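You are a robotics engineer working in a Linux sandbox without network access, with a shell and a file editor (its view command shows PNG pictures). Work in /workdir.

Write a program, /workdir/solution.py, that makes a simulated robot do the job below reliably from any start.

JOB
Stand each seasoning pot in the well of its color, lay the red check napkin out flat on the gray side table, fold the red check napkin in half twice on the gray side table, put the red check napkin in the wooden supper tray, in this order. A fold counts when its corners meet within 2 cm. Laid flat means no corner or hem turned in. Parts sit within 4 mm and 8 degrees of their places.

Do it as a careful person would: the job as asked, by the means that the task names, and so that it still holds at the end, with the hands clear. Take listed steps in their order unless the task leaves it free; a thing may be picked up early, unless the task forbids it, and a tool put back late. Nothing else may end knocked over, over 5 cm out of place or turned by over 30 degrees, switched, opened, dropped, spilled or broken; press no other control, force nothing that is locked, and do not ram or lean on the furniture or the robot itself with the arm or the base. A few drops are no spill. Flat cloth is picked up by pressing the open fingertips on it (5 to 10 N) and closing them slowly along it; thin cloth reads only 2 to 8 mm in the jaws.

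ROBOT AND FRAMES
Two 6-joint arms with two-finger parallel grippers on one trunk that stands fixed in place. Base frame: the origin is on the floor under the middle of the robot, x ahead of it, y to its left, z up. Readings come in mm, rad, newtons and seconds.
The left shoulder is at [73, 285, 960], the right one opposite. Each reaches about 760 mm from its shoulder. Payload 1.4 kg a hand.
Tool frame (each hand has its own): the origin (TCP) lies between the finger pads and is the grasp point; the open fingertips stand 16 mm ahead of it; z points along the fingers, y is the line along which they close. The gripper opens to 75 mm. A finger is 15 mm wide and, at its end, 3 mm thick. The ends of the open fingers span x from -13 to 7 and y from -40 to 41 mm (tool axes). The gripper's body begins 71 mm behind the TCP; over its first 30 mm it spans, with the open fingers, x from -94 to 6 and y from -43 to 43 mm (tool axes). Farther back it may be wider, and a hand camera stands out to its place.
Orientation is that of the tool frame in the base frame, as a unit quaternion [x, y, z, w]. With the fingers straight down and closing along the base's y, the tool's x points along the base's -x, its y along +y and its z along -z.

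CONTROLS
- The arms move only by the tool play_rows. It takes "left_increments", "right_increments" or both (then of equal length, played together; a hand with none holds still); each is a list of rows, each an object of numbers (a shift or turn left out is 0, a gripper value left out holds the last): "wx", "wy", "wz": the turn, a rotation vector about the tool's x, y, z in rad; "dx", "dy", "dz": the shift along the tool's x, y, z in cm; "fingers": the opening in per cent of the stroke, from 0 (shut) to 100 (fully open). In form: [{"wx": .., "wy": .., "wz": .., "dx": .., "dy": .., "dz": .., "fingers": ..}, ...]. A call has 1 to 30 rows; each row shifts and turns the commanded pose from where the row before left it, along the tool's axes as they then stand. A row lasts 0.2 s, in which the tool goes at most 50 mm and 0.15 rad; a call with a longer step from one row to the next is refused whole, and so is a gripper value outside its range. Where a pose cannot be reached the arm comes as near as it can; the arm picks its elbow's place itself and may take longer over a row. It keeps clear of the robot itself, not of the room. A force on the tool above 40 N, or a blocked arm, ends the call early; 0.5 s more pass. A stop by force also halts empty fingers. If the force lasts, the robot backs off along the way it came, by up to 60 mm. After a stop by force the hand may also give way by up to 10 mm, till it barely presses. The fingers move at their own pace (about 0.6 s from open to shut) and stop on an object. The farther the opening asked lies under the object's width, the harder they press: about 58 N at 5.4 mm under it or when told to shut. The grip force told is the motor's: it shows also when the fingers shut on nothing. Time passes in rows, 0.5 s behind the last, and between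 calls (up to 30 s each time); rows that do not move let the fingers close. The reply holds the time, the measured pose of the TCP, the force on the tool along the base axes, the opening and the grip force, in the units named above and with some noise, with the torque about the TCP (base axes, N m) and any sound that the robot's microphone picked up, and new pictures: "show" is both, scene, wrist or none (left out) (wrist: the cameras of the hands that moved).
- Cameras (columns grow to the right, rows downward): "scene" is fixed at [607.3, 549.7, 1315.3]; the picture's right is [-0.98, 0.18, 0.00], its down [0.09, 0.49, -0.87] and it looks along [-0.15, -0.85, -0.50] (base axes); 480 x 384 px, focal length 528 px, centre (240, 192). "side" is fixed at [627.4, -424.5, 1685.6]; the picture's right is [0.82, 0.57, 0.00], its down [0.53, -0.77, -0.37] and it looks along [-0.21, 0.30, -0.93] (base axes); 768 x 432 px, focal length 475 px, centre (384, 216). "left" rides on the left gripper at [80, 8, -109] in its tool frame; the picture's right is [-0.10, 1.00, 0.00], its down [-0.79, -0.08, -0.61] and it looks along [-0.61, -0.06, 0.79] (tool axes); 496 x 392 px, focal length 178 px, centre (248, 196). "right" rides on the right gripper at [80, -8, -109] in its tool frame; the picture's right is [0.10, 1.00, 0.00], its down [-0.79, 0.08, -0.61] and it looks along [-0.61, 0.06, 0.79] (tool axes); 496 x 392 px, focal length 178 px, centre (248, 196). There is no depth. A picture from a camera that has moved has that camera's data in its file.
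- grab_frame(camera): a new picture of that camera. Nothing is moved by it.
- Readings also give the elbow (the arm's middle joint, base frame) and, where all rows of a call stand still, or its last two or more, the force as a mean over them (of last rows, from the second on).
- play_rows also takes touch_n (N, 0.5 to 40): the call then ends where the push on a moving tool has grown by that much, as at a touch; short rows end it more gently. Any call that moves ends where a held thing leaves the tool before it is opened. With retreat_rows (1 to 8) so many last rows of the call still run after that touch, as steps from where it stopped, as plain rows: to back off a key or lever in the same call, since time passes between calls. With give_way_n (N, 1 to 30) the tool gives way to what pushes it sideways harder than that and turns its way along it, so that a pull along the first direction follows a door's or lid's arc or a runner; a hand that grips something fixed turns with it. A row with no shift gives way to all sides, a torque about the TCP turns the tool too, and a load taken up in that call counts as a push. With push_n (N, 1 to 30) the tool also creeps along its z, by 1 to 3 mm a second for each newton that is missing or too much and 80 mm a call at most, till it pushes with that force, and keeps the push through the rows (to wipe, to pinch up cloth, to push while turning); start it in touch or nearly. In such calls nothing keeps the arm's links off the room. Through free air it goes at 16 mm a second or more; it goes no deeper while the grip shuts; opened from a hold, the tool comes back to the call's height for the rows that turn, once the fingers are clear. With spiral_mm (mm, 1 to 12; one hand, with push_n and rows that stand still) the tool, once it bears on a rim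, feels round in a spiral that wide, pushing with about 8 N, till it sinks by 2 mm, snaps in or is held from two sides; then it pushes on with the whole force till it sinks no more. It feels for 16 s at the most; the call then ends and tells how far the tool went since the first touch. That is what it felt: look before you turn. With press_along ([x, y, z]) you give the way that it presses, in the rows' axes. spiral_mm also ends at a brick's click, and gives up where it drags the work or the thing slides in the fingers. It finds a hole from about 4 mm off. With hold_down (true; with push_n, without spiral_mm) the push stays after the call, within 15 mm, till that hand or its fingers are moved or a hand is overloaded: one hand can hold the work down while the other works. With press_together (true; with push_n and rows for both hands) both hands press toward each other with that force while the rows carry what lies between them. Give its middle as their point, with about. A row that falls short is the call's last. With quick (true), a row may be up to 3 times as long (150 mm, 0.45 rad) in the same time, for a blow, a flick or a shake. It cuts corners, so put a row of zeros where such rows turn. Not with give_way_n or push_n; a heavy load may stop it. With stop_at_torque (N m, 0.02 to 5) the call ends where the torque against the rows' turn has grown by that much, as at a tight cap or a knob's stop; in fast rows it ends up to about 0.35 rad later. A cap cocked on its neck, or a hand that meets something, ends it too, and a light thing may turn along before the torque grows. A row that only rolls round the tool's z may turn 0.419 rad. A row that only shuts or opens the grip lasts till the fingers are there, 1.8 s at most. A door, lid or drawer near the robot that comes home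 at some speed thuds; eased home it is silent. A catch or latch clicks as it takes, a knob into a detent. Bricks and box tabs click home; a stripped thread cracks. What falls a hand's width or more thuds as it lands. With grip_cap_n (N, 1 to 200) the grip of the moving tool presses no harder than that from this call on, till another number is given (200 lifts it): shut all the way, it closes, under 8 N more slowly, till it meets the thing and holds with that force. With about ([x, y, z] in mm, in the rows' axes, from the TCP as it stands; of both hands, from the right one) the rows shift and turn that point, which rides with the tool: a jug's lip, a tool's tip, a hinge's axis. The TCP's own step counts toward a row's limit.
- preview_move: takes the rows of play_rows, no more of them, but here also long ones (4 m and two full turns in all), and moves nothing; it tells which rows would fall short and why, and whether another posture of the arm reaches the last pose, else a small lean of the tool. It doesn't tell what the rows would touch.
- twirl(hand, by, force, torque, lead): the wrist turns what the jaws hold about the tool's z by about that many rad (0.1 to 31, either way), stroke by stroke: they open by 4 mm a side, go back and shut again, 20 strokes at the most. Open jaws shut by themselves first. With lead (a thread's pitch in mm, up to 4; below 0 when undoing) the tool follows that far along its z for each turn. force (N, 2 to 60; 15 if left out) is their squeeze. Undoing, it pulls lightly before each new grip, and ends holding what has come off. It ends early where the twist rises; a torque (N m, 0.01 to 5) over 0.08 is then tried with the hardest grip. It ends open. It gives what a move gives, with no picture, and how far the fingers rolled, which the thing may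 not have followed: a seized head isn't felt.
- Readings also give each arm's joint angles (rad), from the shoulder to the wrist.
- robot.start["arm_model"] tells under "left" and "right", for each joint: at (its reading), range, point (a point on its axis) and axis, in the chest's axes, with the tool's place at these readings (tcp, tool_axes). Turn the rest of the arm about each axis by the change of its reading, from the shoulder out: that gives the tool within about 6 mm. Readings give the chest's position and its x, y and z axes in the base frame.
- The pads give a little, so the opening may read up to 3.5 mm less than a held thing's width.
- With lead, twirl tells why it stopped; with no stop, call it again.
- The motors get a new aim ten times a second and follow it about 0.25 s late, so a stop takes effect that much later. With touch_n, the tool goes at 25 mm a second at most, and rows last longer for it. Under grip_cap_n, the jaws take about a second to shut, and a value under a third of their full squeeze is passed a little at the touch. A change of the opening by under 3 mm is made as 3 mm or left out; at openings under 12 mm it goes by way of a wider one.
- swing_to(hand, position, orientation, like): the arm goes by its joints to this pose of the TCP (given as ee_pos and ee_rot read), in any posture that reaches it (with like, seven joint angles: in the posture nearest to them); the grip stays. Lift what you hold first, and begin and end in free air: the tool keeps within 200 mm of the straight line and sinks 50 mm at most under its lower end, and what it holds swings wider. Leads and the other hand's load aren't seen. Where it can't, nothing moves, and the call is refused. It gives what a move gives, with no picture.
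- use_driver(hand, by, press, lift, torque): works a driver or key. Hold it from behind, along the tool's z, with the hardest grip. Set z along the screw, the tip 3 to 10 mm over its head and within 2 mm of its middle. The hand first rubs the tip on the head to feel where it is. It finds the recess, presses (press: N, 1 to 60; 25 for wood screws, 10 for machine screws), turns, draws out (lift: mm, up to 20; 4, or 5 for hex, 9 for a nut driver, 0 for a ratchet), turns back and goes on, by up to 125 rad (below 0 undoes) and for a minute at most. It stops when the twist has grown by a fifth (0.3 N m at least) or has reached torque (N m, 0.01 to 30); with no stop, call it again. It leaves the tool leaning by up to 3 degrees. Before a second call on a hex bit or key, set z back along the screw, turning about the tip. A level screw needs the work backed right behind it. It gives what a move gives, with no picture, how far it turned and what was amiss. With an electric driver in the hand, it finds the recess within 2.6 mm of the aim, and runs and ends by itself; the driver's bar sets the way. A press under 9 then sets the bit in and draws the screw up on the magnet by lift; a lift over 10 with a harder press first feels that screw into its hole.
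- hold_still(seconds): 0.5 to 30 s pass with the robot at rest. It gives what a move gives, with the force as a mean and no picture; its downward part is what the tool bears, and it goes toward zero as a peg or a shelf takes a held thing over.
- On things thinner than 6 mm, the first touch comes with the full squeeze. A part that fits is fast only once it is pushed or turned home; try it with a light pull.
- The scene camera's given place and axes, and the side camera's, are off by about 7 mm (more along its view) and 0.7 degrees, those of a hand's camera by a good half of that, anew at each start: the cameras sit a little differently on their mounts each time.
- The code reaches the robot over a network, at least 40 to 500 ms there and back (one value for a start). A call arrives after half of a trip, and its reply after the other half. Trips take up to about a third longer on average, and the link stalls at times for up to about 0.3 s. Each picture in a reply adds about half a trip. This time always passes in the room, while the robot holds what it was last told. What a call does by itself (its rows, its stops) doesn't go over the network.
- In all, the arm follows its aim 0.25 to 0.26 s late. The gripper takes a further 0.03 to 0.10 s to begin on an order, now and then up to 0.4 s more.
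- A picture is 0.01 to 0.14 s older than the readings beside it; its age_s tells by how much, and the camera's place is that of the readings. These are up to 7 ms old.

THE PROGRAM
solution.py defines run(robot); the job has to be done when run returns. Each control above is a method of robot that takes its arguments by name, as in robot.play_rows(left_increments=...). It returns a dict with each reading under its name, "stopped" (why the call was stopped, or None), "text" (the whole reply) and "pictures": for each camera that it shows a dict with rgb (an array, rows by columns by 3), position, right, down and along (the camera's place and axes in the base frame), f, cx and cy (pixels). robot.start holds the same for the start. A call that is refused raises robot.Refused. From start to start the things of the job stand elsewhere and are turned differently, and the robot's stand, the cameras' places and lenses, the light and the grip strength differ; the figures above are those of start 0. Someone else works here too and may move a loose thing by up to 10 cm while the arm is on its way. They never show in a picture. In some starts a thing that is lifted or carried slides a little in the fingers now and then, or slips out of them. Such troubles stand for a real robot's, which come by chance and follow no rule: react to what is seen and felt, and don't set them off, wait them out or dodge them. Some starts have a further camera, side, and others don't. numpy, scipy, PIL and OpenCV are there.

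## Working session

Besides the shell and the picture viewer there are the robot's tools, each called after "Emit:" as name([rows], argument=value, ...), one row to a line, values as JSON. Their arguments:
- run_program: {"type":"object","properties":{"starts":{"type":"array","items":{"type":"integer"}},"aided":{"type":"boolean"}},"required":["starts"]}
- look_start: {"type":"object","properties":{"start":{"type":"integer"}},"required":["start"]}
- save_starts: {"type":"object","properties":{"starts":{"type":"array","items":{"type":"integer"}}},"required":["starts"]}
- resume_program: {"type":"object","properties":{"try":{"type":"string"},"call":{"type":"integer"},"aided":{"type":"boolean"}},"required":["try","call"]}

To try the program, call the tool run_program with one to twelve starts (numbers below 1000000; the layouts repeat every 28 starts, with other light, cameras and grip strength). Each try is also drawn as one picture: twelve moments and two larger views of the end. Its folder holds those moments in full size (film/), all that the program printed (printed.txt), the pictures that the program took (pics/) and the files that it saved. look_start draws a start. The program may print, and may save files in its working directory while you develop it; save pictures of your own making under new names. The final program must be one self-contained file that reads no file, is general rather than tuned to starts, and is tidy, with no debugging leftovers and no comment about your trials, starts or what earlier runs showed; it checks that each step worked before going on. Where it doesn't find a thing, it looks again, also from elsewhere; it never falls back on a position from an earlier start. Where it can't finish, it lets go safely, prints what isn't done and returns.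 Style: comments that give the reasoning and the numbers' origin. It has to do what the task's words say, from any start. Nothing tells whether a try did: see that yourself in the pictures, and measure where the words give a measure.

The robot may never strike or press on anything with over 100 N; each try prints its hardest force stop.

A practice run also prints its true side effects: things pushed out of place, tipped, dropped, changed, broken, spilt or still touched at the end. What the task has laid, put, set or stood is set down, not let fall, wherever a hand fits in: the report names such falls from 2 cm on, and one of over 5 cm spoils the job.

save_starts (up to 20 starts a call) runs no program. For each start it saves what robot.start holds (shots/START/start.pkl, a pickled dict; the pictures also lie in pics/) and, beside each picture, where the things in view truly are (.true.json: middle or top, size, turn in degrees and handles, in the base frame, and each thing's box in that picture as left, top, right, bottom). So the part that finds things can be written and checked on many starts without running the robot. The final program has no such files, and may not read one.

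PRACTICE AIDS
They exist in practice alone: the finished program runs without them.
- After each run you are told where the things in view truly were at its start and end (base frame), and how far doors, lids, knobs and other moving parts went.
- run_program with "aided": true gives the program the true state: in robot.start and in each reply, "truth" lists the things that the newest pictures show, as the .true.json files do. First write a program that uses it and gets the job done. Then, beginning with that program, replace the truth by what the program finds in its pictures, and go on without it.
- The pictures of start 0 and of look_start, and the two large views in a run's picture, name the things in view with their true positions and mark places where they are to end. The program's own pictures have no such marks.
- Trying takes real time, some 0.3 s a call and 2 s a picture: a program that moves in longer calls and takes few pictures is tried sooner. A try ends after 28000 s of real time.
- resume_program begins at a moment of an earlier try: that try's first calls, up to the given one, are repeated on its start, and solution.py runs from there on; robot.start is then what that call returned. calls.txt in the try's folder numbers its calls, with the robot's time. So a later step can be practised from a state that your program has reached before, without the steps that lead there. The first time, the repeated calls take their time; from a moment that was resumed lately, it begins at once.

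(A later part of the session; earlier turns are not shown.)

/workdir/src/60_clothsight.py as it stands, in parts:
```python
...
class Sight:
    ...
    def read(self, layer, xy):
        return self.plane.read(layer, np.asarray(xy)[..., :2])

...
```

```bash
cd /workdir && for s in 140 141 145 147 149 150; do echo "== $s"; grep '^OP\|^STATE\|TROUBLE' runs/123_start$s/log.txt | awk '/^STATE/{printf "\n%s %.4s ", $2, $3; next} /^OP/{printf "%s%s ", $2, ($2=="wide"||$2=="hem")?"("$3")":""; next} {printf "TROUBLE "}' | tr '\n' ';' | sed 's/open //g; s/ ;/; /g'; echo; done; for s in 142 144; do echo "== $s"; grep -B16 -m1 'NAP bay' runs/123_start$s/log.txt | grep -v 'pressed\|options' | cut -c1-210; done
```

```text
== 140
;0.19 heap; 0.24 heap; 0.27 hem(-59); 0.35 slide; 0.41 slide; 0.43 wide(-77) TROUBLE; 0.68 slide; 0.77 scoopHem; 0.97 slide; 0.98 wide(-3); 0.88 slide; 0.9 scoopHem; 0.96 wide(-3); 0.88 slide; 0.91 scoopHem; 0.98 wide(-1) 
== 141
;0.24 heap; 0.37 wide(-33); 0.91 slide; 0.95 scoopHem undo miss; 0.94 wide(-1); 0.97 slide; 0.95 scoopHem undo miss; 0.94 wide(3); 0.94 wide(5); 0.95 slide; 0.93 slide; 0.9 wide(4); 0.94 slide; 0.92 slide; 0.89 wide(4); 0.96 slide; 0.94 scoopHem; 0.95 slide; flat 259. scoopSheet undo; flat 260. slide; flat 255. slide; flat 255. slide; flat 255. slide; flat 255. slide; flat 255. slide; 0.92 wide(-5) 
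== 145
;0.23 hem(23) miss; 0.24 heap; 0.48 wide(-42); 0.66 wide(-5) TROUBLE; 0.25 heap; 0.34 wide(3); 0.89 slide; 0.9 wide(3) TROUBLE; 0.8 slide; 0.76 scoopHem; 0.81 wide(-1); 0.77 slide; 0.77 wide(3); 0.46 slide; 0.47 slide; 0.47 scoopHem undo miss 
== 147
;0.22 heap; 0.3 slide; 0.37 hem(-35); 0.85 slide; 0.92 slide; 0.92 scoopHem; flat 258. slide; flat 278. scoopSheet undo; flat 231. scoopSheet undo; flat 229. scoopSheet undo; flat 228. slide; 0.92 wide(0); flat 281. slide; flat 276. scoopSheet undo; flat 230. scoopSheet undo; flat 229. scoopSheet undo; flat 228. scoopSheet undo; 0.89 wide(5); flat 277. slide; flat 272. scoopSheet undo; flat 232. scoopSheet undo; flat 230. scoopSheet undo; flat 229. scoopSheet undo; 0.92 wide(3); flat 277. slide; flat 274. scoopSheet undo; flat 230. scoopSheet undo; flat 230. scoopSheet undo; flat 230. scoopSheet undo; 0.93 wide(4) 
== 149
;0.24 heap; 0.42 wide(38); 0.92 slide; 0.93 slide; 0.94 slide; 0.93 wide(9); 0.94 slide; 0.93 slide; 0.93 slide; 0.93 wide(7); 0.94 slide; 0.94 slide; 0.94 slide; 0.94 wide(8); 0.95 slide; 0.95 slide; 0.94 slide; 0.94 wide(6); 0.95 slide; 0.95 slide; 0.95 slide; 0.95 wide(9); 0.94 slide 
== 150
;0.24 heap; 0.34 hem(27); 0.34 slide; 0.35 hem(-85); 0.75 hem(-4); 0.76 wide(99); 0.94 slide; 0.97 scoopHem undo miss; 0.95 wide(3); 0.89 slide; 0.93 scoopHem caught undo miss; 0.93 wide(5); 0.91 slide; 0.92 scoopHem undo miss; 0.9 wide(5); 0.91 slide; 0.92 wide(2) 
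== 142
NAP taut view 52 [[-55, 181, 850], [-90, 402, 859], [-103, 412, 1022], [-122, 205, 1001]] 0.22 1056.0 sides [167, 224, 164, 209] t 400.0 real 635 call 0
NAP low view 53 [[52, 168, 744], [23, 411, 741], [-160, 410, 740], [-199, 205, 741]] 0.73 771.0 sides [254, 245, 183, 209] t 410.1 real 664 call 0
NAP op3 view 57 [[51, 167, 744], [23, 411, 741], [-164, 408, 741], [-202, 205, 741]] 0.73 770.0 sides [256, 246, 187, 207] t 438.1 real 689 call 0
STATE open 0.73 [226, 14, 8] folds None area 0.74 steps 4 None
OP wide -2 356 313 [[36.0, 224.0], [36.0, 408.0]]
   close right [-0.3  1.3] 0.03
   close left [ -2.9 -12.1] 0.15
   pinched [-0.3  0.2 -2. ] w 8.1 t 458.6
   pinched [0.6 6.6 2.6] w 1.7 t 474.3
   taut 171 162 8.4 1.7
NAP taut view 60 [[-80, 250, 1002], [-123, 380, 1031], [-128, 440, 803], [-129, 189, 793]] 0.18 1062.0 sides [223, 140, 236, 251] t 480.7 real 747 call 0
NAP low view 61 [[34, 264, 741], [28, 367, 745], [-236, 410, 741], [-232, 173, 741]] 0.76 771.0 sides [281, 103, 268, 237] t 492.0 real 770 call 0
NAP op4 view 65 [[-379, 518, 47], [-389, 683, 8], [-364, 762, 1], [-190, 581, 1]] 0.48 59.0 sides [204, 170, 83, 251] t 527.5 real 834 call 0
NAP bay view 67 [[-379, 518, 47], [-389, 683, 8], [-364, 762, 1], [-190, 581, 1]] 0.48 59.0 sides [204, 170, 83, 251] t 536.0 real 848 call 0
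== 144
STATE open 0.97 [364] folds 0 area 0.99 steps 5 None
OP slide [[-242.0, 485.0], [-244.0, 230.0]] None
   slide [([-182.0, 483.0], (-90, 4)), ([-184.0, 228.0], (90, 12))] {'left': np.float64(7.696526270959566), 'right': np.float64(6.323755948450639)}
   lag [array([0.3, 0.5, 4.2]), array([1. , 0.5, 2.1])]
NAP op5 view 69 [[-285, 204, 738], [8, 198, 741], [11, 488, 741], [-269, 486, 723]] 0.95 747.0 sides [283, 293, 290, 281] t 556.0 real 645 call 0
STATE open 0.95 [361] folds 0 area 0.98 steps 6 None
OP scoopHem [[-282.0, 457.0], [-281.0, 226.0]] (63, (-28, 0), [(-90, 30), (90, 30)])
   close left [ 1.5 -5.5] 0.08
   close right [0.3 0.3] 0.03
   low w 75.0 75.0 tips [-244.4  457.2   -8.3] [-245.2  225.3   -8.3] [[-283, 204, -2], [10, 198, 1], [13, 488, 1], [-267, 486, -17]]
   shut w 1.9 1.5 tips [-255.7  455.6    9.2] [-256.7  226.8    8.9] [[-267, 212, 31], [9, 201, 1], [3, 496, 1], [-273, 476, 25]]
NAP taut view 74 [[-281, 214, 1058], [-260, 222, 765], [-246, 479, 781], [-290, 476, 1056]] 0.13 1063.0 sides [262, 294, 258, 279] t 590.9 real 684 call 0
NAP low view 75 [[17, 210, 767], [-243, 214, 741], [-226, 510, 741], [11, 477, 771]] 0.9 774.0 sides [267, 261, 296, 241] t 599.9 real 704 call 0
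NAP op6 view 79 [[-213, 764, 4], [-410, 735, 1], [-445, 756, 1], [-229, 805, 16]] 0.29 34.0 sides [46, 199, 41, 222] t 628.0 real 736 call 0
NAP bay view 81 [[-213, 764, 4], [-410, 735, 1], [-445, 756, 1], [-229, 805, 16]] 0.29 34.0 sides [46, 199, 41, 222] t 636.8 real 743 call 0
```

```bash
cd /workdir && cat > dev/t74.py <<'EOF'
import glob,re,sys,numpy as np,json
np.set_printoptions(precision=0,suppress=True,linewidth=200)
def parse(l):
    w=list(map(float,re.search(r'w (\S+) (\S+) tips',l).groups()))
    t=[np.array(x.split(),float) for x in re.findall(r'\[([-\d. ]+)\]',l.split('tips')[1].split('[[')[0])]
    return w,t,np.array(json.loads('[['+l.split('[[')[1]))
rows=[]
for d in sum([sorted(glob.glob(f'runs/{r}_*')) for r in sys.argv[1:]],[]):
    L=open(d+'/log.txt').read().split('\n')
    for i,l in enumerate(L):
        if not l.startswith('OP scoop'): continue
        blk=[]
        for m in L[i+1:]:
            if m.startswith('STATE'): break
            blk.append(m)
        g=lambda k:[parse(m) for m in blk if m.startswith('   '+k+' w')]
        if not g('low') or not g('shut'): continue
        lo,sh=g('low')[0],g('shut')[0]; ap=g('apex'); tilt=re.search(r'\((-\d+), (\d+)\)',l).groups()
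        edges=json.loads(re.search(r'\[\[.*?\]\]',l).group(0)); strip=abs(edges[0][1]-edges[1][1])<125 and 'Sheet' in l
        for h in (0,1):
            k=np.linalg.norm((lo[2]-np.r_[-275,lo[1][h][1]+(22 if h==0 else -22),-5]),axis=1).argmin()
            c0,c1=lo[2][k],sh[2][k]
            if abs(c0[1]-lo[1][h][1])>45 or c0[0]>-255: continue
            t=np.radians(-int(tilt[0])); op=lo[0][h]; f=lo[1][h]-op/2*np.array([np.cos(t),0,np.sin(t)])
            rows.append((strip,c0[2],f"{d[5:8]}_{d[-3:]} {'LR'[h]} {l[8:11]} t{tilt[0]:>3} edge {edges[h][0]:.0f} corner {c0[0]} {c0[2]:3d} finger {f[0]:.0f} {f[2]:.0f} | shut tip {sh[1][h][0]:.0f} w {sh[0][h]} corner d {c1[0]-sh[1][h][0]:4.0f} {c1[2]-sh[1][h][2]:4.0f}"+(f" apex {ap[0][2][k][2]-ap[0][1][h][2]:.0f}" if ap else '')))
for r in sorted(rows,key=lambda r:(r[0],r[2][:3],-r[1])): print('S' if r[0] else ' ',r[2])
EOF
python3 dev/t74.py 119 123
```

```text
  119_129 R Hem t-28 edge -279 corner -259  19 finger -277 -14 | shut tip -260 w 3.1 corner d    4   14
  119_128 R She t-28 edge -278 corner -269  17 finger -274 -15 | shut tip -257 w 1.8 corner d   -5   24 apex 24
  119_125 L She t-28 edge -274 corner -269  13 finger -266 -14 | shut tip -248 w 1.8 corner d  -11   24 apex 30
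  119_131 R Hem t-28 edge -277 corner -263  13 finger -270 -14 | shut tip -253 w 1.8 corner d   10   23
  119_131 R She t-28 edge -275 corner -266  12 finger -270 -15 | shut tip -251 w 1.8 corner d    7   26 apex 19
  119_137 L Hem t-28 edge -275 corner -268  11 finger -267 -14 | shut tip -249 w 1.9 corner d   -7   16
  119_133 L She t-28 edge -277 corner -270  10 finger -270 -14 | shut tip -253 w 1.7 corner d   -8   22 apex 21
  119_134 L Hem t-28 edge -274 corner -268   7 finger -267 -13 | shut tip -250 w 1.6 corner d   -2    6
  119_129 R She t-28 edge -277 corner -273   2 finger -274 -13 | shut tip -257 w 1.7 corner d   -6   19 apex 19
  119_131 L Hem t-28 edge -276 corner -268   1 finger -264 -14 | shut tip -247 w 1.8 corner d   -4    8
  119_134 R Hem t-28 edge -277 corner -272   1 finger -273 -14 | shut tip -253 w 2.2 corner d   -8    5
  119_134 R Hem t-28 edge -271 corner -267   0 finger -268 -14 | shut tip -249 w 1.9 corner d   -5   18
  119_137 R Hem t-28 edge -272 corner -265   0 finger -264 -15 | shut tip -246 w 1.9 corner d   -5    6
  119_133 R She t-28 edge -274 corner -265  -1 finger -271 -15 | shut tip -251 w 2.0 corner d    2   18 apex 16
  119_134 R Hem t-28 edge -273 corner -268  -1 finger -269 -15 | shut tip -250 w 1.6 corner d  -10   22
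  119_128 R Hem t-28 edge -271 corner -263  -2 finger -266 -13 | shut tip -249 w 7.4 corner d   -6   21
  119_131 L She t-28 edge -274 corner -266  -2 finger -262 -14 | shut tip -244 w 1.6 corner d   -8   20 apex 23
  119_125 R Hem t-28 edge -271 corner -268  -3 finger -268 -15 | shut tip -251 w 2.0 corner d   -9   20
  119_127 L She t-28 edge -275 corner -270  -3 finger -268 -14 | shut tip -250 w 1.5 corner d   -9   19 apex 24
  119_131 R Hem t-28 edge -275 corner -267  -3 finger -270 -14 | shut tip -250 w 1.6 corner d   -5   16
  119_125 R Hem t-28 edge -278 corner -270  -4 finger -273 -14 | shut tip -256 w 1.8 corner d   -5   19
  119_126 L She t-28 edge -274 corner -265  -4 finger -266 -14 | shut tip -251 w 1.7 corner d   -5   16 apex 21
  119_125 L Hem t-28 edge -276 corner -268  -5 finger -267 -14 | shut tip -250 w 1.8 corner d   -6   17
  119_127 R She t-28 edge -276 corner -271  -5 finger -273 -14 | shut tip -254 w 1.7 corner d   -9   17 apex 18
  119_125 R Hem t-28 edge -277 corner -263  -6 finger -275 -15 | shut tip -255 w 1.5 corner d  -10    1
  119_125 R She t-28 edge -276 corner -271  -6 finger -272 -14 | shut tip -254 w 1.8 corner d   -9   19 apex 21
  119_126 R She t-28 edge -275 corner -268  -6 finger -273 -14 | shut tip -255 w 2.3 corner d  -15    7 apex 11
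  119_131 L Hem t-28 edge -275 corner -266  -6 finger -264 -14 | shut tip -246 w 1.6 corner d   -6   11
  119_133 R Hem t-28 edge -273 corner -268  -6 finger -270 -14 | shut tip -251 w 1.7 corner d   -9   14
  119_124 L Hem t-28 edge -276 corner -271  -7 finger -273 -14 | shut tip -256 w 0.0 corner d  -17  -17
  119_125 R Hem t-28 edge -274 corner -267  -7 finger -272 -14 | shut tip -254 w 1.5 corner d   -9   19
  119_128 L She t-28 edge -276 corner -271  -7 finger -272 -15 | shut tip -251 w 2.3 corner d   -1    4 apex 5
  119_130 L She t-28 edge -277 corner -268  -7 finger -270 -15 | shut tip -252 w 1.8 corner d    7   -7 apex -2
  119_124 L Hem t-28 edge -282 corner -281  -8 finger -280 -14 | shut tip -261 w 0.0 corner d  -19  -16
  119_124 R Hem t-28 edge -274 corner -264  -8 finger -268 -15 | shut tip -251 w 2.0 corner d   -1   -6
  119_125 R Hem t-28 edge -277 corner -272  -8 finger -275 -14 | shut tip -257 w 1.5 corner d   -8   20
  119_125 L Hem t-28 edge -276 corner -269  -8 finger -268 -15 | shut tip -250 w 1.8 corner d   -8   21
  119_128 L Hem t-28 edge -273 corner -272  -8 finger -270 -14 | shut tip -251 w 7.7 corner d  -16   25
  119_129 L She t-28 edge -274 corner -271  -8 finger -271 -14 | shut tip -253 w 2.4 corner d   -9   22 apex 26
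  119_131 L Hem t-28 edge -279 corner -265  -8 finger -267 -14 | shut tip -250 w 1.8 corner d   -4   12
  119_134 R Hem t-28 edge -276 corner -269  -8 finger -272 -14 | shut tip -253 w 1.9 corner d   -8   -1
  119_134 R Hem t-28 edge -276 corner -269  -8 finger -273 -14 | shut tip -256 w 2.2 corner d    0    6
  119_126 L Hem t-28 edge -278 corner -267 -10 finger -271 -15 | shut tip -253 w 0.0 corner d   -5  -21
  119_124 L Hem t-28 edge -276 corner -271 -11 finger -273 -14 | shut tip -257 w 0.0 corner d  -18  -15
  119_130 R She t-28 edge -274 corner -267 -11 finger -270 -15 | shut tip -252 w 1.6 corner d   -9   20 apex 21
  119_134 L Hem t-28 edge -274 corner -268 -12 finger -269 -15 | shut tip -251 w 1.9 corner d   -7   -7
  119_137 L Hem t-28 edge -271 corner -261 -12 finger -261 -14 | shut tip -244 w 0.0 corner d  -23  -12
  119_126 R Hem t-28 edge -275 corner -261 -13 finger -274 -14 | shut tip -256 w 1.7 corner d  -12   13
  119_131 R Hem t-28 edge -280 corner -263 -13 finger -275 -14 | shut tip -258 w 1.8 corner d   -9   19
  119_133 L Hem t-28 edge -276 corner -265 -14 finger -270 -14 | shut tip -252 w 2.0 corner d    4   -1
  119_137 R Hem t-28 edge -272 corner -264 -16 finger -264 -13 | shut tip -246 w 2.2 corner d  -10   -8
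  119_124 R Hem t-28 edge -269 corner -266 -17 finger -266 -14 | shut tip -243 w 2.1 corner d    8   -9
  119_124 L Hem t-28 edge -271 corner -267 -20 finger -268 -15 | shut tip -248 w 1.6 corner d   -5   -8
  119_125 L Hem t-28 edge -272 corner -268 -30 finger -264 -14 | shut tip -246 w 2.2 corner d    6   -7
  123_140 R Hem t-28 edge -283 corner -266  22 finger -280 -26 | shut tip -260 w 1.9 corner d    9   18
  123_146 R She t -5 edge -268 corner -256  20 finger -264 -2 | shut tip -232 w 1.8 corner d    2   12 apex 10
  123_141 R She t-21 edge -280 corner -256  10 finger -278 -20 | shut tip -262 w 3.2 corner d    3    6
  123_143 R Hem t-21 edge -281 corner -275  10 finger -281 -21 | shut tip -261 w 1.8 corner d   11   22
  123_140 L Hem t-28 edge -282 corner -259   8 finger -275 -25 | shut tip -256 w 1.6 corner d    4    9
  123_143 L Hem t-21 edge -283 corner -279   6 finger -279 -20 | shut tip -261 w 2.0 corner d   -2   15
  123_140 L Hem t-28 edge -277 corner -275   5 finger -272 -25 | shut tip -251 w 1.6 corner d   -9   23
  123_140 R Hem t-28 edge -282 corner -277   5 finger -279 -26 | shut tip -261 w 1.9 corner d   -6   23
  123_146 L Hem t -5 edge -270 corner -265   5 finger -267 -2 | shut tip -234 w 1.7 corner d    2    8
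  123_146 R Hem t -5 edge -270 corner -263   4 finger -266 -4 | shut tip -233 w 1.7 corner d    1   16
  123_150 R Hem t-21 edge -278 corner -265   4 finger -277 -21 | shut tip -259 w 8.0 corner d   -8   -1
  123_146 R Hem t -5 edge -268 corner -259   0 finger -264 -3 | shut tip -231 w 1.5 corner d   -2   13
  123_146 L She t -5 edge -270 corner -261   0 finger -265 -3 | shut tip -233 w 2.1 corner d    1   10 apex 10
  123_143 L She t-21 edge -281 corner -273  -2 finger -277 -20 | shut tip -259 w 1.8 corner d   -5   18 apex 22
  123_144 R Hem t-28 edge -281 corner -283  -2 finger -278 -26 | shut tip -257 w 1.5 corner d  -10   22
  123_146 L Hem t -5 edge -272 corner -264  -3 finger -268 -2 | shut tip -235 w 0.0 corner d    4   11
  123_147 R She t-21 edge -279 corner -274  -3 finger -276 -20 | shut tip -260 w 0.0 corner d   54   -5
  123_147 R She t-21 edge -281 corner -277  -4 finger -279 -21 | shut tip -263 w 0.0 corner d   58   -5
  123_147 R She t-21 edge -281 corner -276  -4 finger -277 -20 | shut tip -259 w 0.0 corner d   50   -3
  123_151 R Hem t-21 edge -281 corner -276  -5 finger -280 -20 | shut tip -262 w 1.7 corner d   -6   20
  123_140 R Hem t-28 edge -283 corner -276  -6 finger -280 -25 | shut tip -260 w 1.6 corner d   -5   18
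  123_140 L Hem t-28 edge -284 corner -277  -6 finger -278 -26 | shut tip -259 w 1.6 corner d   -9   22
  123_144 R Hem t-28 edge -280 corner -275  -6 finger -277 -25 | shut tip -258 w 1.9 corner d   -9   20
  123_147 R Hem t-21 edge -281 corner -276  -7 finger -278 -20 | shut tip -258 w 1.6 corner d   -8   14
  123_148 L Hem t-28 edge -282 corner -282  -7 finger -280 -25 | shut tip -261 w 1.7 corner d   -9   22
  123_151 R She t-21 edge -286 corner -280  -8 finger -284 -21 | shut tip -266 w 2.6 corner d   -2   16
  123_141 L Hem t-28 edge -280 corner -275  -9 finger -275 -25 | shut tip -256 w 1.7 corner d  -12   25
  123_145 L Hem t-21 edge -277 corner -274  -9 finger -277 -20 | shut tip -260 w 1.8 corner d    2  -14
  123_147 L She t-21 edge -279 corner -271  -9 finger -275 -21 | shut tip -258 w 1.8 corner d   -5   24
  123_148 R Hem t-28 edge -282 corner -279  -9 finger -280 -25 | shut tip -261 w 2.0 corner d   -1   17
  123_147 L Hem t-21 edge -282 corner -264 -10 finger -276 -21 | shut tip -259 w 1.8 corner d   -1   11
  123_151 L Hem t-21 edge -282 corner -275 -10 finger -278 -20 | shut tip -259 w 1.7 corner d    5   -5
  123_144 L Hem t-28 edge -280 corner -276 -11 finger -277 -26 | shut tip -256 w 1.7 corner d   -9   21
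  123_147 R She t-21 edge -281 corner -277 -11 finger -280 -21 | shut tip -262 w 0.0 corner d   50    6
  123_141 L Hem t-21 edge -281 corner -276 -12 finger -277 -20 | shut tip -261 w 0.0 corner d  -13  -26
  123_141 L Hem t-21 edge -282 corner -275 -12 finger -278 -20 | shut tip -261 w 0.0 corner d  -14  -22
  123_141 R Hem t-21 edge -279 corner -276 -12 finger -277 -20 | shut tip -255 w 2.3 corner d    2    1
  123_143 R She t-21 edge -277 corner -264 -12 finger -276 -21 | shut tip -260 w 2.2 corner d   -2   -6 apex -3
  123_145 R Hem t-21 edge -277 corner -267 -12 finger -276 -20 | shut tip -258 w 2.6 corner d    5   -6
  123_141 L She t-21 edge -279 corner -273 -13 finger -275 -21 | shut tip -259 w 0.0 corner d  -12  -27
  123_147 L She t-21 edge -280 corner -261 -13 finger -276 -20 | shut tip -259 w 1.6 corner d    5   -4
  123_147 L She t-21 edge -279 corner -266 -13 finger -275 -21 | shut tip -257 w 1.6 corner d    6   -5
  123_147 L She t-21 edge -281 corner -263 -13 finger -276 -20 | shut tip -259 w 1.6 corner d    5   -6
  123_148 R Hem t-28 edge -281 corner -276 -13 finger -281 -25 | shut tip -262 w 1.7 corner d   -9   24
  123_147 L She t-21 edge -282 corner -274 -14 finger -277 -20 | shut tip -261 w 1.6 corner d    4   -2
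  123_147 L She t-21 edge -279 corner -268 -14 finger -276 -21 | shut tip -258 w 1.6 corner d    7   -7
  123_147 L She t-21 edge -279 corner -266 -14 finger -275 -20 | shut tip -257 w 1.6 corner d    6   -8
  123_147 L She t-21 edge -280 corner -262 -14 finger -276 -21 | shut tip -256 w 1.6 corner d    6   -6
  123_147 L She t-21 edge -281 corner -262 -14 finger -277 -21 | shut tip -258 w 1.6 corner d    6   -6
  123_147 L She t-21 edge -282 corner -263 -14 finger -279 -21 | shut tip -262 w 1.6 corner d    7  -10
  123_148 R She t-28 edge -279 corner -277 -14 finger -279 -26 | shut tip -259 w 1.5 corner d    3   13 apex 4
  123_150 L Hem t-21 edge -280 corner -266 -14 finger -276 -20 | shut tip -260 w 0.0 corner d   -6  -25
  123_141 R Hem t-28 edge -277 corner -269 -15 finger -275 -25 | shut tip -254 w 2.3 corner d   -5   -3
  123_148 L She t-28 edge -280 corner -271 -15 finger -280 -25 | shut tip -260 w 1.7 corner d    4   -4 apex -3
  123_150 L Hem t-21 edge -281 corner -267 -15 finger -277 -20 | shut tip -260 w 0.0 corner d   -4  -23
  123_151 R She t-21 edge -286 corner -278 -15 finger -285 -21 | shut tip -268 w 0.0 corner d   -9  -23
  123_151 R She t-21 edge -286 corner -277 -15 finger -285 -19 | shut tip -268 w 0.0 corner d   -9  -24
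  123_141 R Hem t-21 edge -279 corner -272 -16 finger -277 -21 | shut tip -261 w 0.0 corner d  -11  -23
  123_144 L Hem t-28 edge -282 corner -267 -17 finger -278 -26 | shut tip -256 w 1.9 corner d  -17   16
  123_148 L Hem t-28 edge -283 corner -279 -17 finger -284 -26 | shut tip -263 w 2.1 corner d    2   -1
  123_151 L She t-21 edge -289 corner -273 -17 finger -284 -20 | shut tip -267 w 0.0 corner d   -4  -27
  123_147 L She t-21 edge -285 corner -262 -18 finger -281 -20 | shut tip -262 w 1.6 corner d    4   -3
  123_147 L She t-21 edge -286 corner -263 -18 finger -281 -20 | shut tip -263 w 1.6 corner d    7   -8
  123_151 L She t-21 edge -289 corner -272 -18 finger -285 -19 | shut tip -268 w 0.0 corner d    4  -35
  123_151 L She t-21 edge -288 corner -272 -18 finger -284 -21 | shut tip -266 w 0.0 corner d   -5  -28
  123_147 L She t-21 edge -287 corner -263 -19 finger -283 -21 | shut tip -264 w 1.6 corner d    8   -8
  123_147 L She t-21 edge -288 corner -261 -22 finger -284 -20 | shut tip -268 w 1.9 corner d    6   -6
  123_145 R Hem t-21 edge -284 corner -255 -24 finger -283 -20 | shut tip -266 w 0.0 corner d   12  -36
  123_147 L She t-21 edge -287 corner -262 -24 finger -283 -20 | shut tip -264 w 2.0 corner d    4   -3
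S 119_130 L She t-21 edge -279 corner -277   8 finger -273 -14 | shut tip -257 w 1.9 corner d   -5   24 apex 26
S 119_133 L She t-21 edge -284 corner -267   3 finger -279 -15 | shut tip -263 w 1.7 corner d   -1   15
S 119_133 L She t-21 edge -277 corner -261   3 finger -269 -14 | shut tip -252 w 2.6 corner d   -6   23
S 119_133 L She t-21 edge -283 corner -264   2 finger -281 -14 | shut tip -264 w 0.0 corner d    1   -8
S 119_131 L She t-28 edge -278 corner -269   1 finger -273 -13 | shut tip -254 w 2.3 corner d   -7   18 apex 21
S 119_127 L She t-28 edge -276 corner -273  -3 finger -269 -14 | shut tip -251 w 2.7 corner d   -8   17 apex 23
S 119_128 L She t-28 edge -280 corner -278  -3 finger -274 -15 | shut tip -254 w 2.3 corner d   -8   17 apex 23
S 119_129 L She t-28 edge -286 corner -263  -3 finger -283 -13 | shut tip -264 w 1.4 corner d   -7   -9
S 119_125 L She t-28 edge -278 corner -270  -4 finger -268 -14 | shut tip -251 w 2.2 corner d   -9   19 apex 24
S 119_129 L She t-28 edge -277 corner -274  -5 finger -274 -14 | shut tip -255 w 1.7 corner d    1    4 apex 6
S 119_129 L She t-28 edge -280 corner -273  -8 finger -275 -14 | shut tip -257 w 0.0 corner d   -2   -2
S 119_126 L She t-21 edge -281 corner -274 -10 finger -276 -14 | shut tip -260 w 0.0 corner d  -14  -18
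S 119_126 L She t-21 edge -280 corner -274 -10 finger -275 -14 | shut tip -260 w 0.0 corner d  -14  -18
S 119_126 L She t-21 edge -276 corner -275 -12 finger -272 -13 | shut tip -255 w 0.0 corner d  -19  -18
S 119_133 L She t-21 edge -282 corner -262 -13 finger -279 -14 | shut tip -263 w 0.0 corner d    3  -23
S 119_126 L She t-28 edge -274 corner -269 -15 finger -267 -14 | shut tip -250 w 0.0 corner d  -25  -14
S 119_129 L She t-28 edge -278 corner -272 -15 finger -275 -14 | shut tip -258 w 1.7 corner d   -6   -8
S 119_126 L She t-21 edge -278 corner -274 -23 finger -274 -14 | shut tip -257 w 0.0 corner d  -14  -32
S 119_126 L She t-21 edge -277 corner -271 -23 finger -273 -14 | shut tip -257 w 0.0 corner d  -14  -33
S 119_126 L She t-21 edge -277 corner -271 -23 finger -272 -14 | shut tip -255 w 0.0 corner d  -16  -30
S 119_126 L She t-21 edge -277 corner -271 -23 finger -273 -14 | shut tip -256 w 0.0 corner d  -15  -31
S 119_126 L She t-21 edge -276 corner -271 -23 finger -272 -14 | shut tip -256 w 0.0 corner d  -15  -30
S 119_126 L She t-21 edge -276 corner -271 -23 finger -271 -13 | shut tip -256 w 0.0 corner d  -16  -32
S 119_126 L She t-21 edge -277 corner -271 -23 finger -272 -13 | shut tip -256 w 0.0 corner d  -15  -32
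S 119_126 L She t-21 edge -276 corner -271 -23 finger -272 -14 | shut tip -257 w 0.0 corner d  -14  -30
S 119_126 L She t-21 edge -277 corner -271 -23 finger -272 -14 | shut tip -256 w 0.0 corner d  -15  -31
S 119_126 L She t-21 edge -277 corner -271 -23 finger -272 -13 | shut tip -256 w 0.0 corner d  -15  -32
S 119_126 L She t-21 edge -277 corner -271 -23 finger -272 -14 | shut tip -255 w 0.0 corner d  -16  -31
S 119_126 L She t-21 edge -276 corner -271 -23 finger -271 -14 | shut tip -256 w 0.0 corner d  -15  -32
S 119_126 L She t-21 edge -277 corner -272 -23 finger -272 -14 | shut tip -255 w 0.0 corner d  -16  -31
S 119_126 L She t-21 edge -276 corner -271 -23 finger -271 -15 | shut tip -254 w 0.0 corner d  -16  -30
S 119_126 L She t-21 edge -277 corner -271 -24 finger -272 -14 | shut tip -255 w 0.0 corner d  -16  -31
S 119_126 L She t-21 edge -277 corner -271 -24 finger -273 -14 | shut tip -257 w 0.0 corner d  -14  -32
S 119_126 L She t-21 edge -277 corner -271 -24 finger -272 -14 | shut tip -255 w 0.0 corner d  -16  -32
S 119_129 L She t-28 edge -283 corner -269 -28 finger -279 -13 | shut tip -262 w 0.0 corner d   -8  -40
S 119_129 L She t-28 edge -283 corner -269 -28 finger -279 -13 | shut tip -261 w 0.0 corner d  -10  -42
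S 123_146 L She t -5 edge -264 corner -270 -14 finger -260 -3 | shut tip -227 w 1.6 corner d  -56  -21 apex -129
S 123_148 L She t-28 edge -287 corner -274 -27 finger -285 -25 | shut tip -266 w 0.0 corner d  -18  -34
S 123_148 L She t-28 edge -288 corner -274 -28 finger -287 -25 | shut tip -267 w 0.0 corner d  -17  -33
```

```bash
cd /workdir && cat dev/states.py; python3 dev/states.py 123 149,141,150,140 3.6 'op([2-9]|1[0-3])$' 2>&1 | tail -3
```

```text
# usage: states.py run[,run] starts [scale] : orthophotos of all NAP-tagged hand views
from lib import *
import re,os
ims=[];lab=[];cols=0;rowsl=[]
pat=sys.argv[4] if len(sys.argv)>4 else '.'
for s in sys.argv[2].split(','):
    d=f'/workdir/runs/{sys.argv[1]}_start{s}';row=[]
    for l in open(d+'/log.txt'):
        m=re.match(r'NAP (\S+) view (\d+)',l)
        if not m or not re.search(pat,m.group(1)): continue
        f=glob.glob(f'{d}/views/{int(m.group(2)):03d}_*.pkl')[0]
        if 'scene' in f or 'side' in f: continue
        n=int(m.group(2));vs=[load_view(g) for k in range(n-(3 if int(sys.argv[1])>41 else 2),n+1) for g in glob.glob(f'{d}/views/{k:03d}_[rl]*.pkl')]
        t=vs[0].d['tray'];res=1/float(sys.argv[3])
        X,Y=np.meshgrid(np.arange(t[0]+170,t[0]-290,-res),np.arange(t[1]+530,t[1]+100,-res),indexing='ij');Q=np.stack([X,Y,0*X+742],-1)
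        w=np.array([(sample(v.free,v.project(Q))>.99)*(unit(v.camera[0]-Q)[...,2]+.01)/np.linalg.norm(v.camera[0]-Q,axis=2) for v in vs])
        I=np.array([sample(v.image,v.project(Q)) for v in vs]);im=np.take_along_axis(I,w.argmax(0)[None,...,None],0)[0]
        im=bgr(im*200/np.percentile(im[...,0],97)).copy()
        nn=vs[-1].truth.get('red check napkin')
        for i,c in enumerate(nn['own_corners'] if nn else []):
            u,v=int((t[1]+530-c[1])/res),int((t[0]+170-c[0]-3)/res);cv2.circle(im,(u,v),2,(0,255,0),-1);cv2.putText(im,str(i),(u+3,v),0,.4,(0,255,0))
        row.append((im,f'{s} {m.group(1)}'))
    rowsl.append(row)
cols=max(map(len,rowsl))
if len(rowsl)==1 or cols<3:
    flat=[x for r in rowsl for x in r];mont([x[0] for x in flat],cols=min(len(flat),int(1700/flat[0][0].shape[1])),labels=[x[1] for x in flat])
else:
    for r in rowsl: r+=[(np.zeros_like(rowsl[0][0][0]),'')]*(cols-len(r))
    mont([x[0] for r in rowsl for x in r],cols=cols,labels=[x[1] for r in rowsl for x in r])
```

```bash
cd /workdir; wc -l src/*.py; cat src/60_clothsight.py
```

```text
   195 src/10_geometry.py
   101 src/20_view.py
   232 src/30_calib.py
   245 src/40_rig.py
   167 src/50_potsight.py
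   185 src/55_pots.py
   225 src/60_clothsight.py
   302 src/70_clothmoves.py
   137 src/72_scoop.py
   337 src/75_spread.py
   150 src/80_fold.py
    75 src/85_napkin.py
  2351 total


# ---------------------------------------------------------- seeing the napkin
CHECK, CHECKS = 14.8, 20   # the napkin has 20 by 20 checks: red where two stripes cross, pink on one, white on none


def disc(pixels):
    return cv2.getStructuringElement(cv2.MORPH_ELLIPSE, (pixels, pixels))


class Sight:
    """A level region seen from above, each point in the view that looks down on it most steeply."""

    def __init__(self, views, low, high, z):
        # The two hands' views disagree by some mm, so only those of the last hand are joined.
        planes = [Map(view, low, high, z, 1.5) for view in views if view.name == views[-1].name]
        self.plane, self.xy = planes[0], planes[0].xy
        merit = np.array([cv2.erode(plane.seen, disc(5)) / (1 + (plane.lean(self.xy) ** 2).sum(2)) for plane in planes])
        best = merit.argmax(0)[None, ..., None]
        self.rgb = np.take_along_axis(np.array([plane.rgb for plane in planes]), best, 0)[0]
        self.seen = (merit.max(0) > 0).astype(np.float32)
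        u, v = chroma(cv2.GaussianBlur(self.rgb, (0, 0), 0.7))
        # Red has u near 1.3, and pink a third of that; both less in a glaring light. Wood is yellower.
        tinted = (u > 0.22) & (v < 0.28) & (self.seen > 0)
        red = np.percentile(u[tinted], 80) if tinted.any() else 1.3
        tinted = (u > np.clip(0.19 * red, 0.13, 0.22)) & (v < 0.28) & (self.seen > 0)
        closed = cv2.morphologyEx(np.pad(tinted, 20).astype(np.uint8), cv2.MORPH_CLOSE, disc(19))[20:-20, 20:-20]
        self.reddish = cv2.morphologyEx(closed, cv2.MORPH_OPEN, disc(5))
        count, labels, stats, _ = cv2.connectedComponentsWithStats(self.reddish)
        self.cloth = (labels == 1 + stats[1:, 4].argmax() if count > 1 else labels > 0).astype(np.float32)
        self.points = self.xy[self.cloth > 0]
        self.area = len(self.points) * 1.5 ** 2
        # The number of stripes at each point.
        red = np.percentile(u[self.cloth > 0], 88) if self.area else 1.3
        self.stripes = (np.interp(u / red, [0.06, 0.33, 0.9], [0, 1, 2]) * tinted.any() * (v < 0.35) * self.seen).astype(np.float32)
        self.patches = patches(self)
        # Raised cloth is displaced differently in each view, which breaks the checks where two of them meet.
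        self.parts = [Sight([view], low, high, z) for view in views if len(views) > 1]

    def read(self, layer, xy):
        return self.plane.read(layer, np.asarray(xy)[..., :2])

    def reach(self, point, direction):
        """How far the napkin goes on from this point."""
        return (self.read(self.cloth, point[:2] + np.arange(0, 250, 0.5)[:, None] * unit(direction[:2])) > 0.5).sum() / 2

    def shift_in(self, view, point, guess=np.zeros(3), most=13):
        """How far the cloth round `point` lies from here in another view, and how badly the two match.
        The pattern repeats after two checks, so only at a corner can it be sought more than one check from the `guess`."""
        near = Sight([view], point + guess - 60, point + guess + 60, self.plane.z)
        weight = near.seen * np.exp(-0.5 * ((near.xy - (point + guess)[:2]) ** 2).sum(2) / 25 ** 2)
        shifts = guess[:2] + np.mgrid[-most:most + 1, -most:most + 1].reshape(2, -1).T
        misfit = np.array([(weight * (near.stripes - self.read(self.stripes, near.xy - shift)) ** 2).sum()
                           for shift in shifts]) / (weight.sum() + 1e-6)
        return at(shifts[misfit < misfit.min() + 0.01].mean(0), 0), misfit.min()

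    def outline(self, point, along, out):
        """Points of the napkin's outline from `point` on, 5 mm apart, until it turns off by 35 degrees."""
        offsets = [0.0] * 5
        for s in range(5, 300, 5):
            across = offsets[-1] + np.arange(-12, 13)
            inside = self.read(self.cloth, point + s * along + across[:, None] * out) > 0.5
            offset = across[0] + inside.sum()
            if not inside[:3].all() or inside[-3:].any() or abs(offset - offsets[-5]) > 17:
                break
            offsets.append(offset)
        return point + 5 * np.arange(len(offsets) - 4)[:, None] * along + np.array(offsets[4:])[:, None] * out


def junctions(sight):
    """Places where a red, a white and two pink checks meet, and the direction to the red one."""
    step = sight.plane.step
    grid = np.mgrid[-7:8, -7:8].transpose(1, 2, 0) * step
    window = (np.linalg.norm(grid, axis=2) < 10.6).astype(np.float32)
    window /= window.sum()
    level = sight.stripes - 1
    angles = np.arange(0, 360, 10)
    misfit = []
    for angle in angles:
        pattern = np.tanh(grid @ rot_z(np.radians(angle - 45))[:2, :2] / 2.5).mean(2).astype(np.float32)
        misfit.append((window * pattern ** 2).sum() - 2 * cv2.filter2D(level, -1, window * pattern))
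    misfit = np.array(misfit) + cv2.filter2D(level ** 2, -1, window)
    least = misfit.min(0)
    i, j = np.nonzero((least < 0.14) & (least == cv2.erode(least, disc(11))))
    # Places and directions between the samples come from weighted means round each minimum.
    weight = np.exp(-misfit / 0.03).astype(np.float32)
    sums = [cv2.blur(layer, (5, 5))[i, j] for layer in
            (weight.sum(0), weight.sum(0)[..., None] * sight.xy, np.tensordot(weight, circle(36), (0, 0)))]
    places, reds = sums[1] / sums[0][:, None], unit(sums[2])
    # At a hem the table passes for a white check, but not for a pink one.
    across = 8 * reds[:, ::-1] * [-1, 1]
    true = np.minimum(sight.read(sight.stripes, places + across), sight.read(sight.stripes, places - across)) > 0.45
    return places[true], reds[true]


STEPS = np.array([[1, 0], [0, 1], [-1, 0], [0, -1]])


def linked(places, reds):
    """Which junctions are neighbours. Only the sides of whole checks count, so that a link
    does not jump from one layer of cloth to another that happens to lie alike."""
    way = places[None] - places[:, None]
    along = unit(way)
    slant = (along * reds[:, None]).sum(2)
    mirrored = reds[:, None] - 2 * slant[..., None] * along   # a neighbour's red check is the mirror image
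    links = ((abs(np.linalg.norm(way, axis=2) - CHECK) < 4.5) & (abs(abs(slant) - 0.69) < 0.23)
             & ((mirrored * reds[None]).sum(2) > 0.9))
    links = (links & links.T).astype(np.float32)
    diagonal = (links @ links == 2) & ~np.eye(len(places), dtype=bool)
    return (links > 0) & (diagonal.astype(np.float32) @ links > 0)


class Patch:
    """A piece of the napkin whose checks can be followed without a break. `nodes` holds, for each
    junction's column and row, its place and the directions of rising columns and rows there.
    `hems` holds, for each of the STEPS, the junctions in the last line before a hem."""

    def __init__(self, sight, places, reds, links, seed, taken):
        self.nodes = {}
        queue = [((0, 0), seed)]
        for index, k in queue:
            if index not in self.nodes and not taken[k]:
                axes = rot_z(np.radians(bearing(reds[k]) - bearing((-1.0) ** np.array(index))))[:2, :2].T
                self.nodes[index], taken[k] = (places[k], axes), True
                queue += [(tuple(index + STEPS[(STEPS @ axes @ (places[j] - places[k])).argmax()]), j)
                          for j in np.flatnonzero(links[k])]
        self.hems = []
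        for out in STEPS:
            last = [index for index in self.nodes if tuple(index + out) not in self.nodes
                    and abs(self.hem_depth(sight, index, out) - CHECK) < 4.5]
            lines = [out @ index for index in last]
            self.hems.append([index for index in last if out @ index == max(lines, key=lines.count)])

    def lines(self):
        """For each of the STEPS, how many of them lead to the last line of junctions."""
        return np.array([out @ hem[0] if hem else max(out @ index for index in self.nodes)
                         for out, hem in zip(STEPS, self.hems)])

    def frame(self, heading):
        """The middle's column and row, and the step that leads towards `heading`."""
        lines = self.lines()
        middle = (lines[:2] - lines[2:]) / 2
        return middle, STEPS[(STEPS @ self.around(middle, 5)[1] @ towards(heading)[:2]).argmax()]

    def steps_across(self, step):
        """The number of steps from the first line of junctions to the last one."""
        return self.lines()[STEPS @ step != 0].sum()

    def around(self, index, reach=2.0):
        """The place at this column and row, which need not be whole, and the steps to the next ones."""
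        offsets = np.array(list(self.nodes)) - index
        weight = 1 / (1 + ((offsets / reach) ** 2).sum(1, keepdims=True)) ** 2
        places = np.array([place for place, _ in self.nodes.values()])
        fit = np.linalg.lstsq(weight * np.c_[np.ones(len(offsets)), offsets], weight * places, rcond=None)[0]
        return fit[0], fit[1:]

    def shows(self, sight, index, out):
        """Whether there is cloth at this column and row, unlike the table farther `out`. Of all checks the pink
        ones differ least from the table, by 0.22, and the table differs from itself by up to 0.12."""
        point, steps = self.around(index)
        grid = np.mgrid[-1:2:2, -1:2:2].reshape(2, -1).T * 0.75
        here, beyond = (np.log(1 + sight.read(sight.rgb, p + grid).mean(0)) for p in (point, point + 18 * unit(out @ steps)))
        return np.linalg.norm(here - beyond) > 0.16

    def hem_depth(self, sight, index, out):
        """How far beyond a junction, in the grid's direction `out`, the checks end on the bare table; or 0."""
        place, axes = self.nodes[index]
        red = (-1.0) ** np.array(index)   # towards the stripes
        along = (red * (out == 0)) @ axes
        depths = np.arange(3, 28.0)
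        lines = place + depths[:, None, None] * (out @ axes) + CHECK / 2 * np.array([[-1], [0.7], [1], [1.3]]) * along
        stripes = sight.read(sight.stripes, lines)
        plain, striped, level = stripes[:, 0], stripes[:, 1:].mean(1), 1 + (red @ out > 0)
        if (sight.read(sight.seen, lines).min() < 0.9 or max(striped[-7:].mean(), plain[-7:].mean()) > 0.25
                or abs(striped[:7].mean() - level) > 0.5 or abs(plain[:7].mean() - level + 1) > 0.45):
            return 0
        return depths[3] + (striped[3:] > 0.4 * striped[2:7].mean()).sum() - 0.5


def patches(sight):
    """All patches, the largest first."""
    places, reds = junctions(sight)
    links = linked(places, reds)
    taken = ~links.any(1)
    found = [Patch(sight, places, reds, links, seed, taken) for seed in np.argsort(-links.sum(1)) if not taken[seed]]
    return sorted(found, key=lambda patch: -len(patch.nodes))


def lies_flat(sight):
    """All checks have to show, the outermost ones too: a corner or hem that is turned in leaves bare table there.
    A single one away from the corners may be lost in a shadow."""
    patch = sight.patches[0] if sight.patches else None
    if not patch or len(patch.nodes) < 345 or any(patch.steps_across(step) != CHECKS - 2 for step in STEPS[:2]):
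        return False
    middle, half = patch.frame(0)[0], (CHECKS - 1) / 2
    missing = [s for out, along in zip(STEPS, np.roll(STEPS, 1, 0)) for s in np.linspace(-half, half, CHECKS)
               if not patch.shows(sight, middle + half * out + s * along, out)]
    return len(missing) < 2 and all(abs(s) < half - 1 for s in missing)


def count_folds(sight):
    """How often the napkin is folded in half, as its upper layer and its area tell; None if it lies in any other way.
    There is room for two lines of junctions to be lost in a crease or over the table's edge."""
    if not sight.patches:
        return None
    patch, share = sight.patches[0], sight.area / (CHECK * CHECKS) ** 2
    sides = sorted(patch.steps_across(step) + 2 for step in STEPS[:2])
    for folds, due in enumerate(([20, 20], [10, 20], [10, 10])):
        if (abs(np.subtract(sides, due)).max() <= 2 and len(patch.nodes) > 0.78 * np.prod(np.subtract(sides, 1))
                and 0.87 < share * 2 ** folds < 1.1 + 0.1 * folds):
            return folds
    return None


def side_facing(sight, heading):
    """The direction of the upper layer's side that faces about towards `heading`."""
    middle, step = sight.patches[0].frame(heading)
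    return unit(at(step @ sight.patches[0].around(middle, 3)[1], 0))


def turned_by(before, after):
    """How far the twice folded napkin has turned between two sights. It has a red and a white corner, so all sides look different."""
    offsets, stripes = before.points - before.points.mean(0), before.stripes[before.cloth > 0]
    return min(range(-180, 180, 3), key=lambda turn: np.mean(
        (after.read(after.stripes, after.points.mean(0) + offsets @ rot_z(np.radians(turn))[:2, :2].T) - stripes) ** 2))
```

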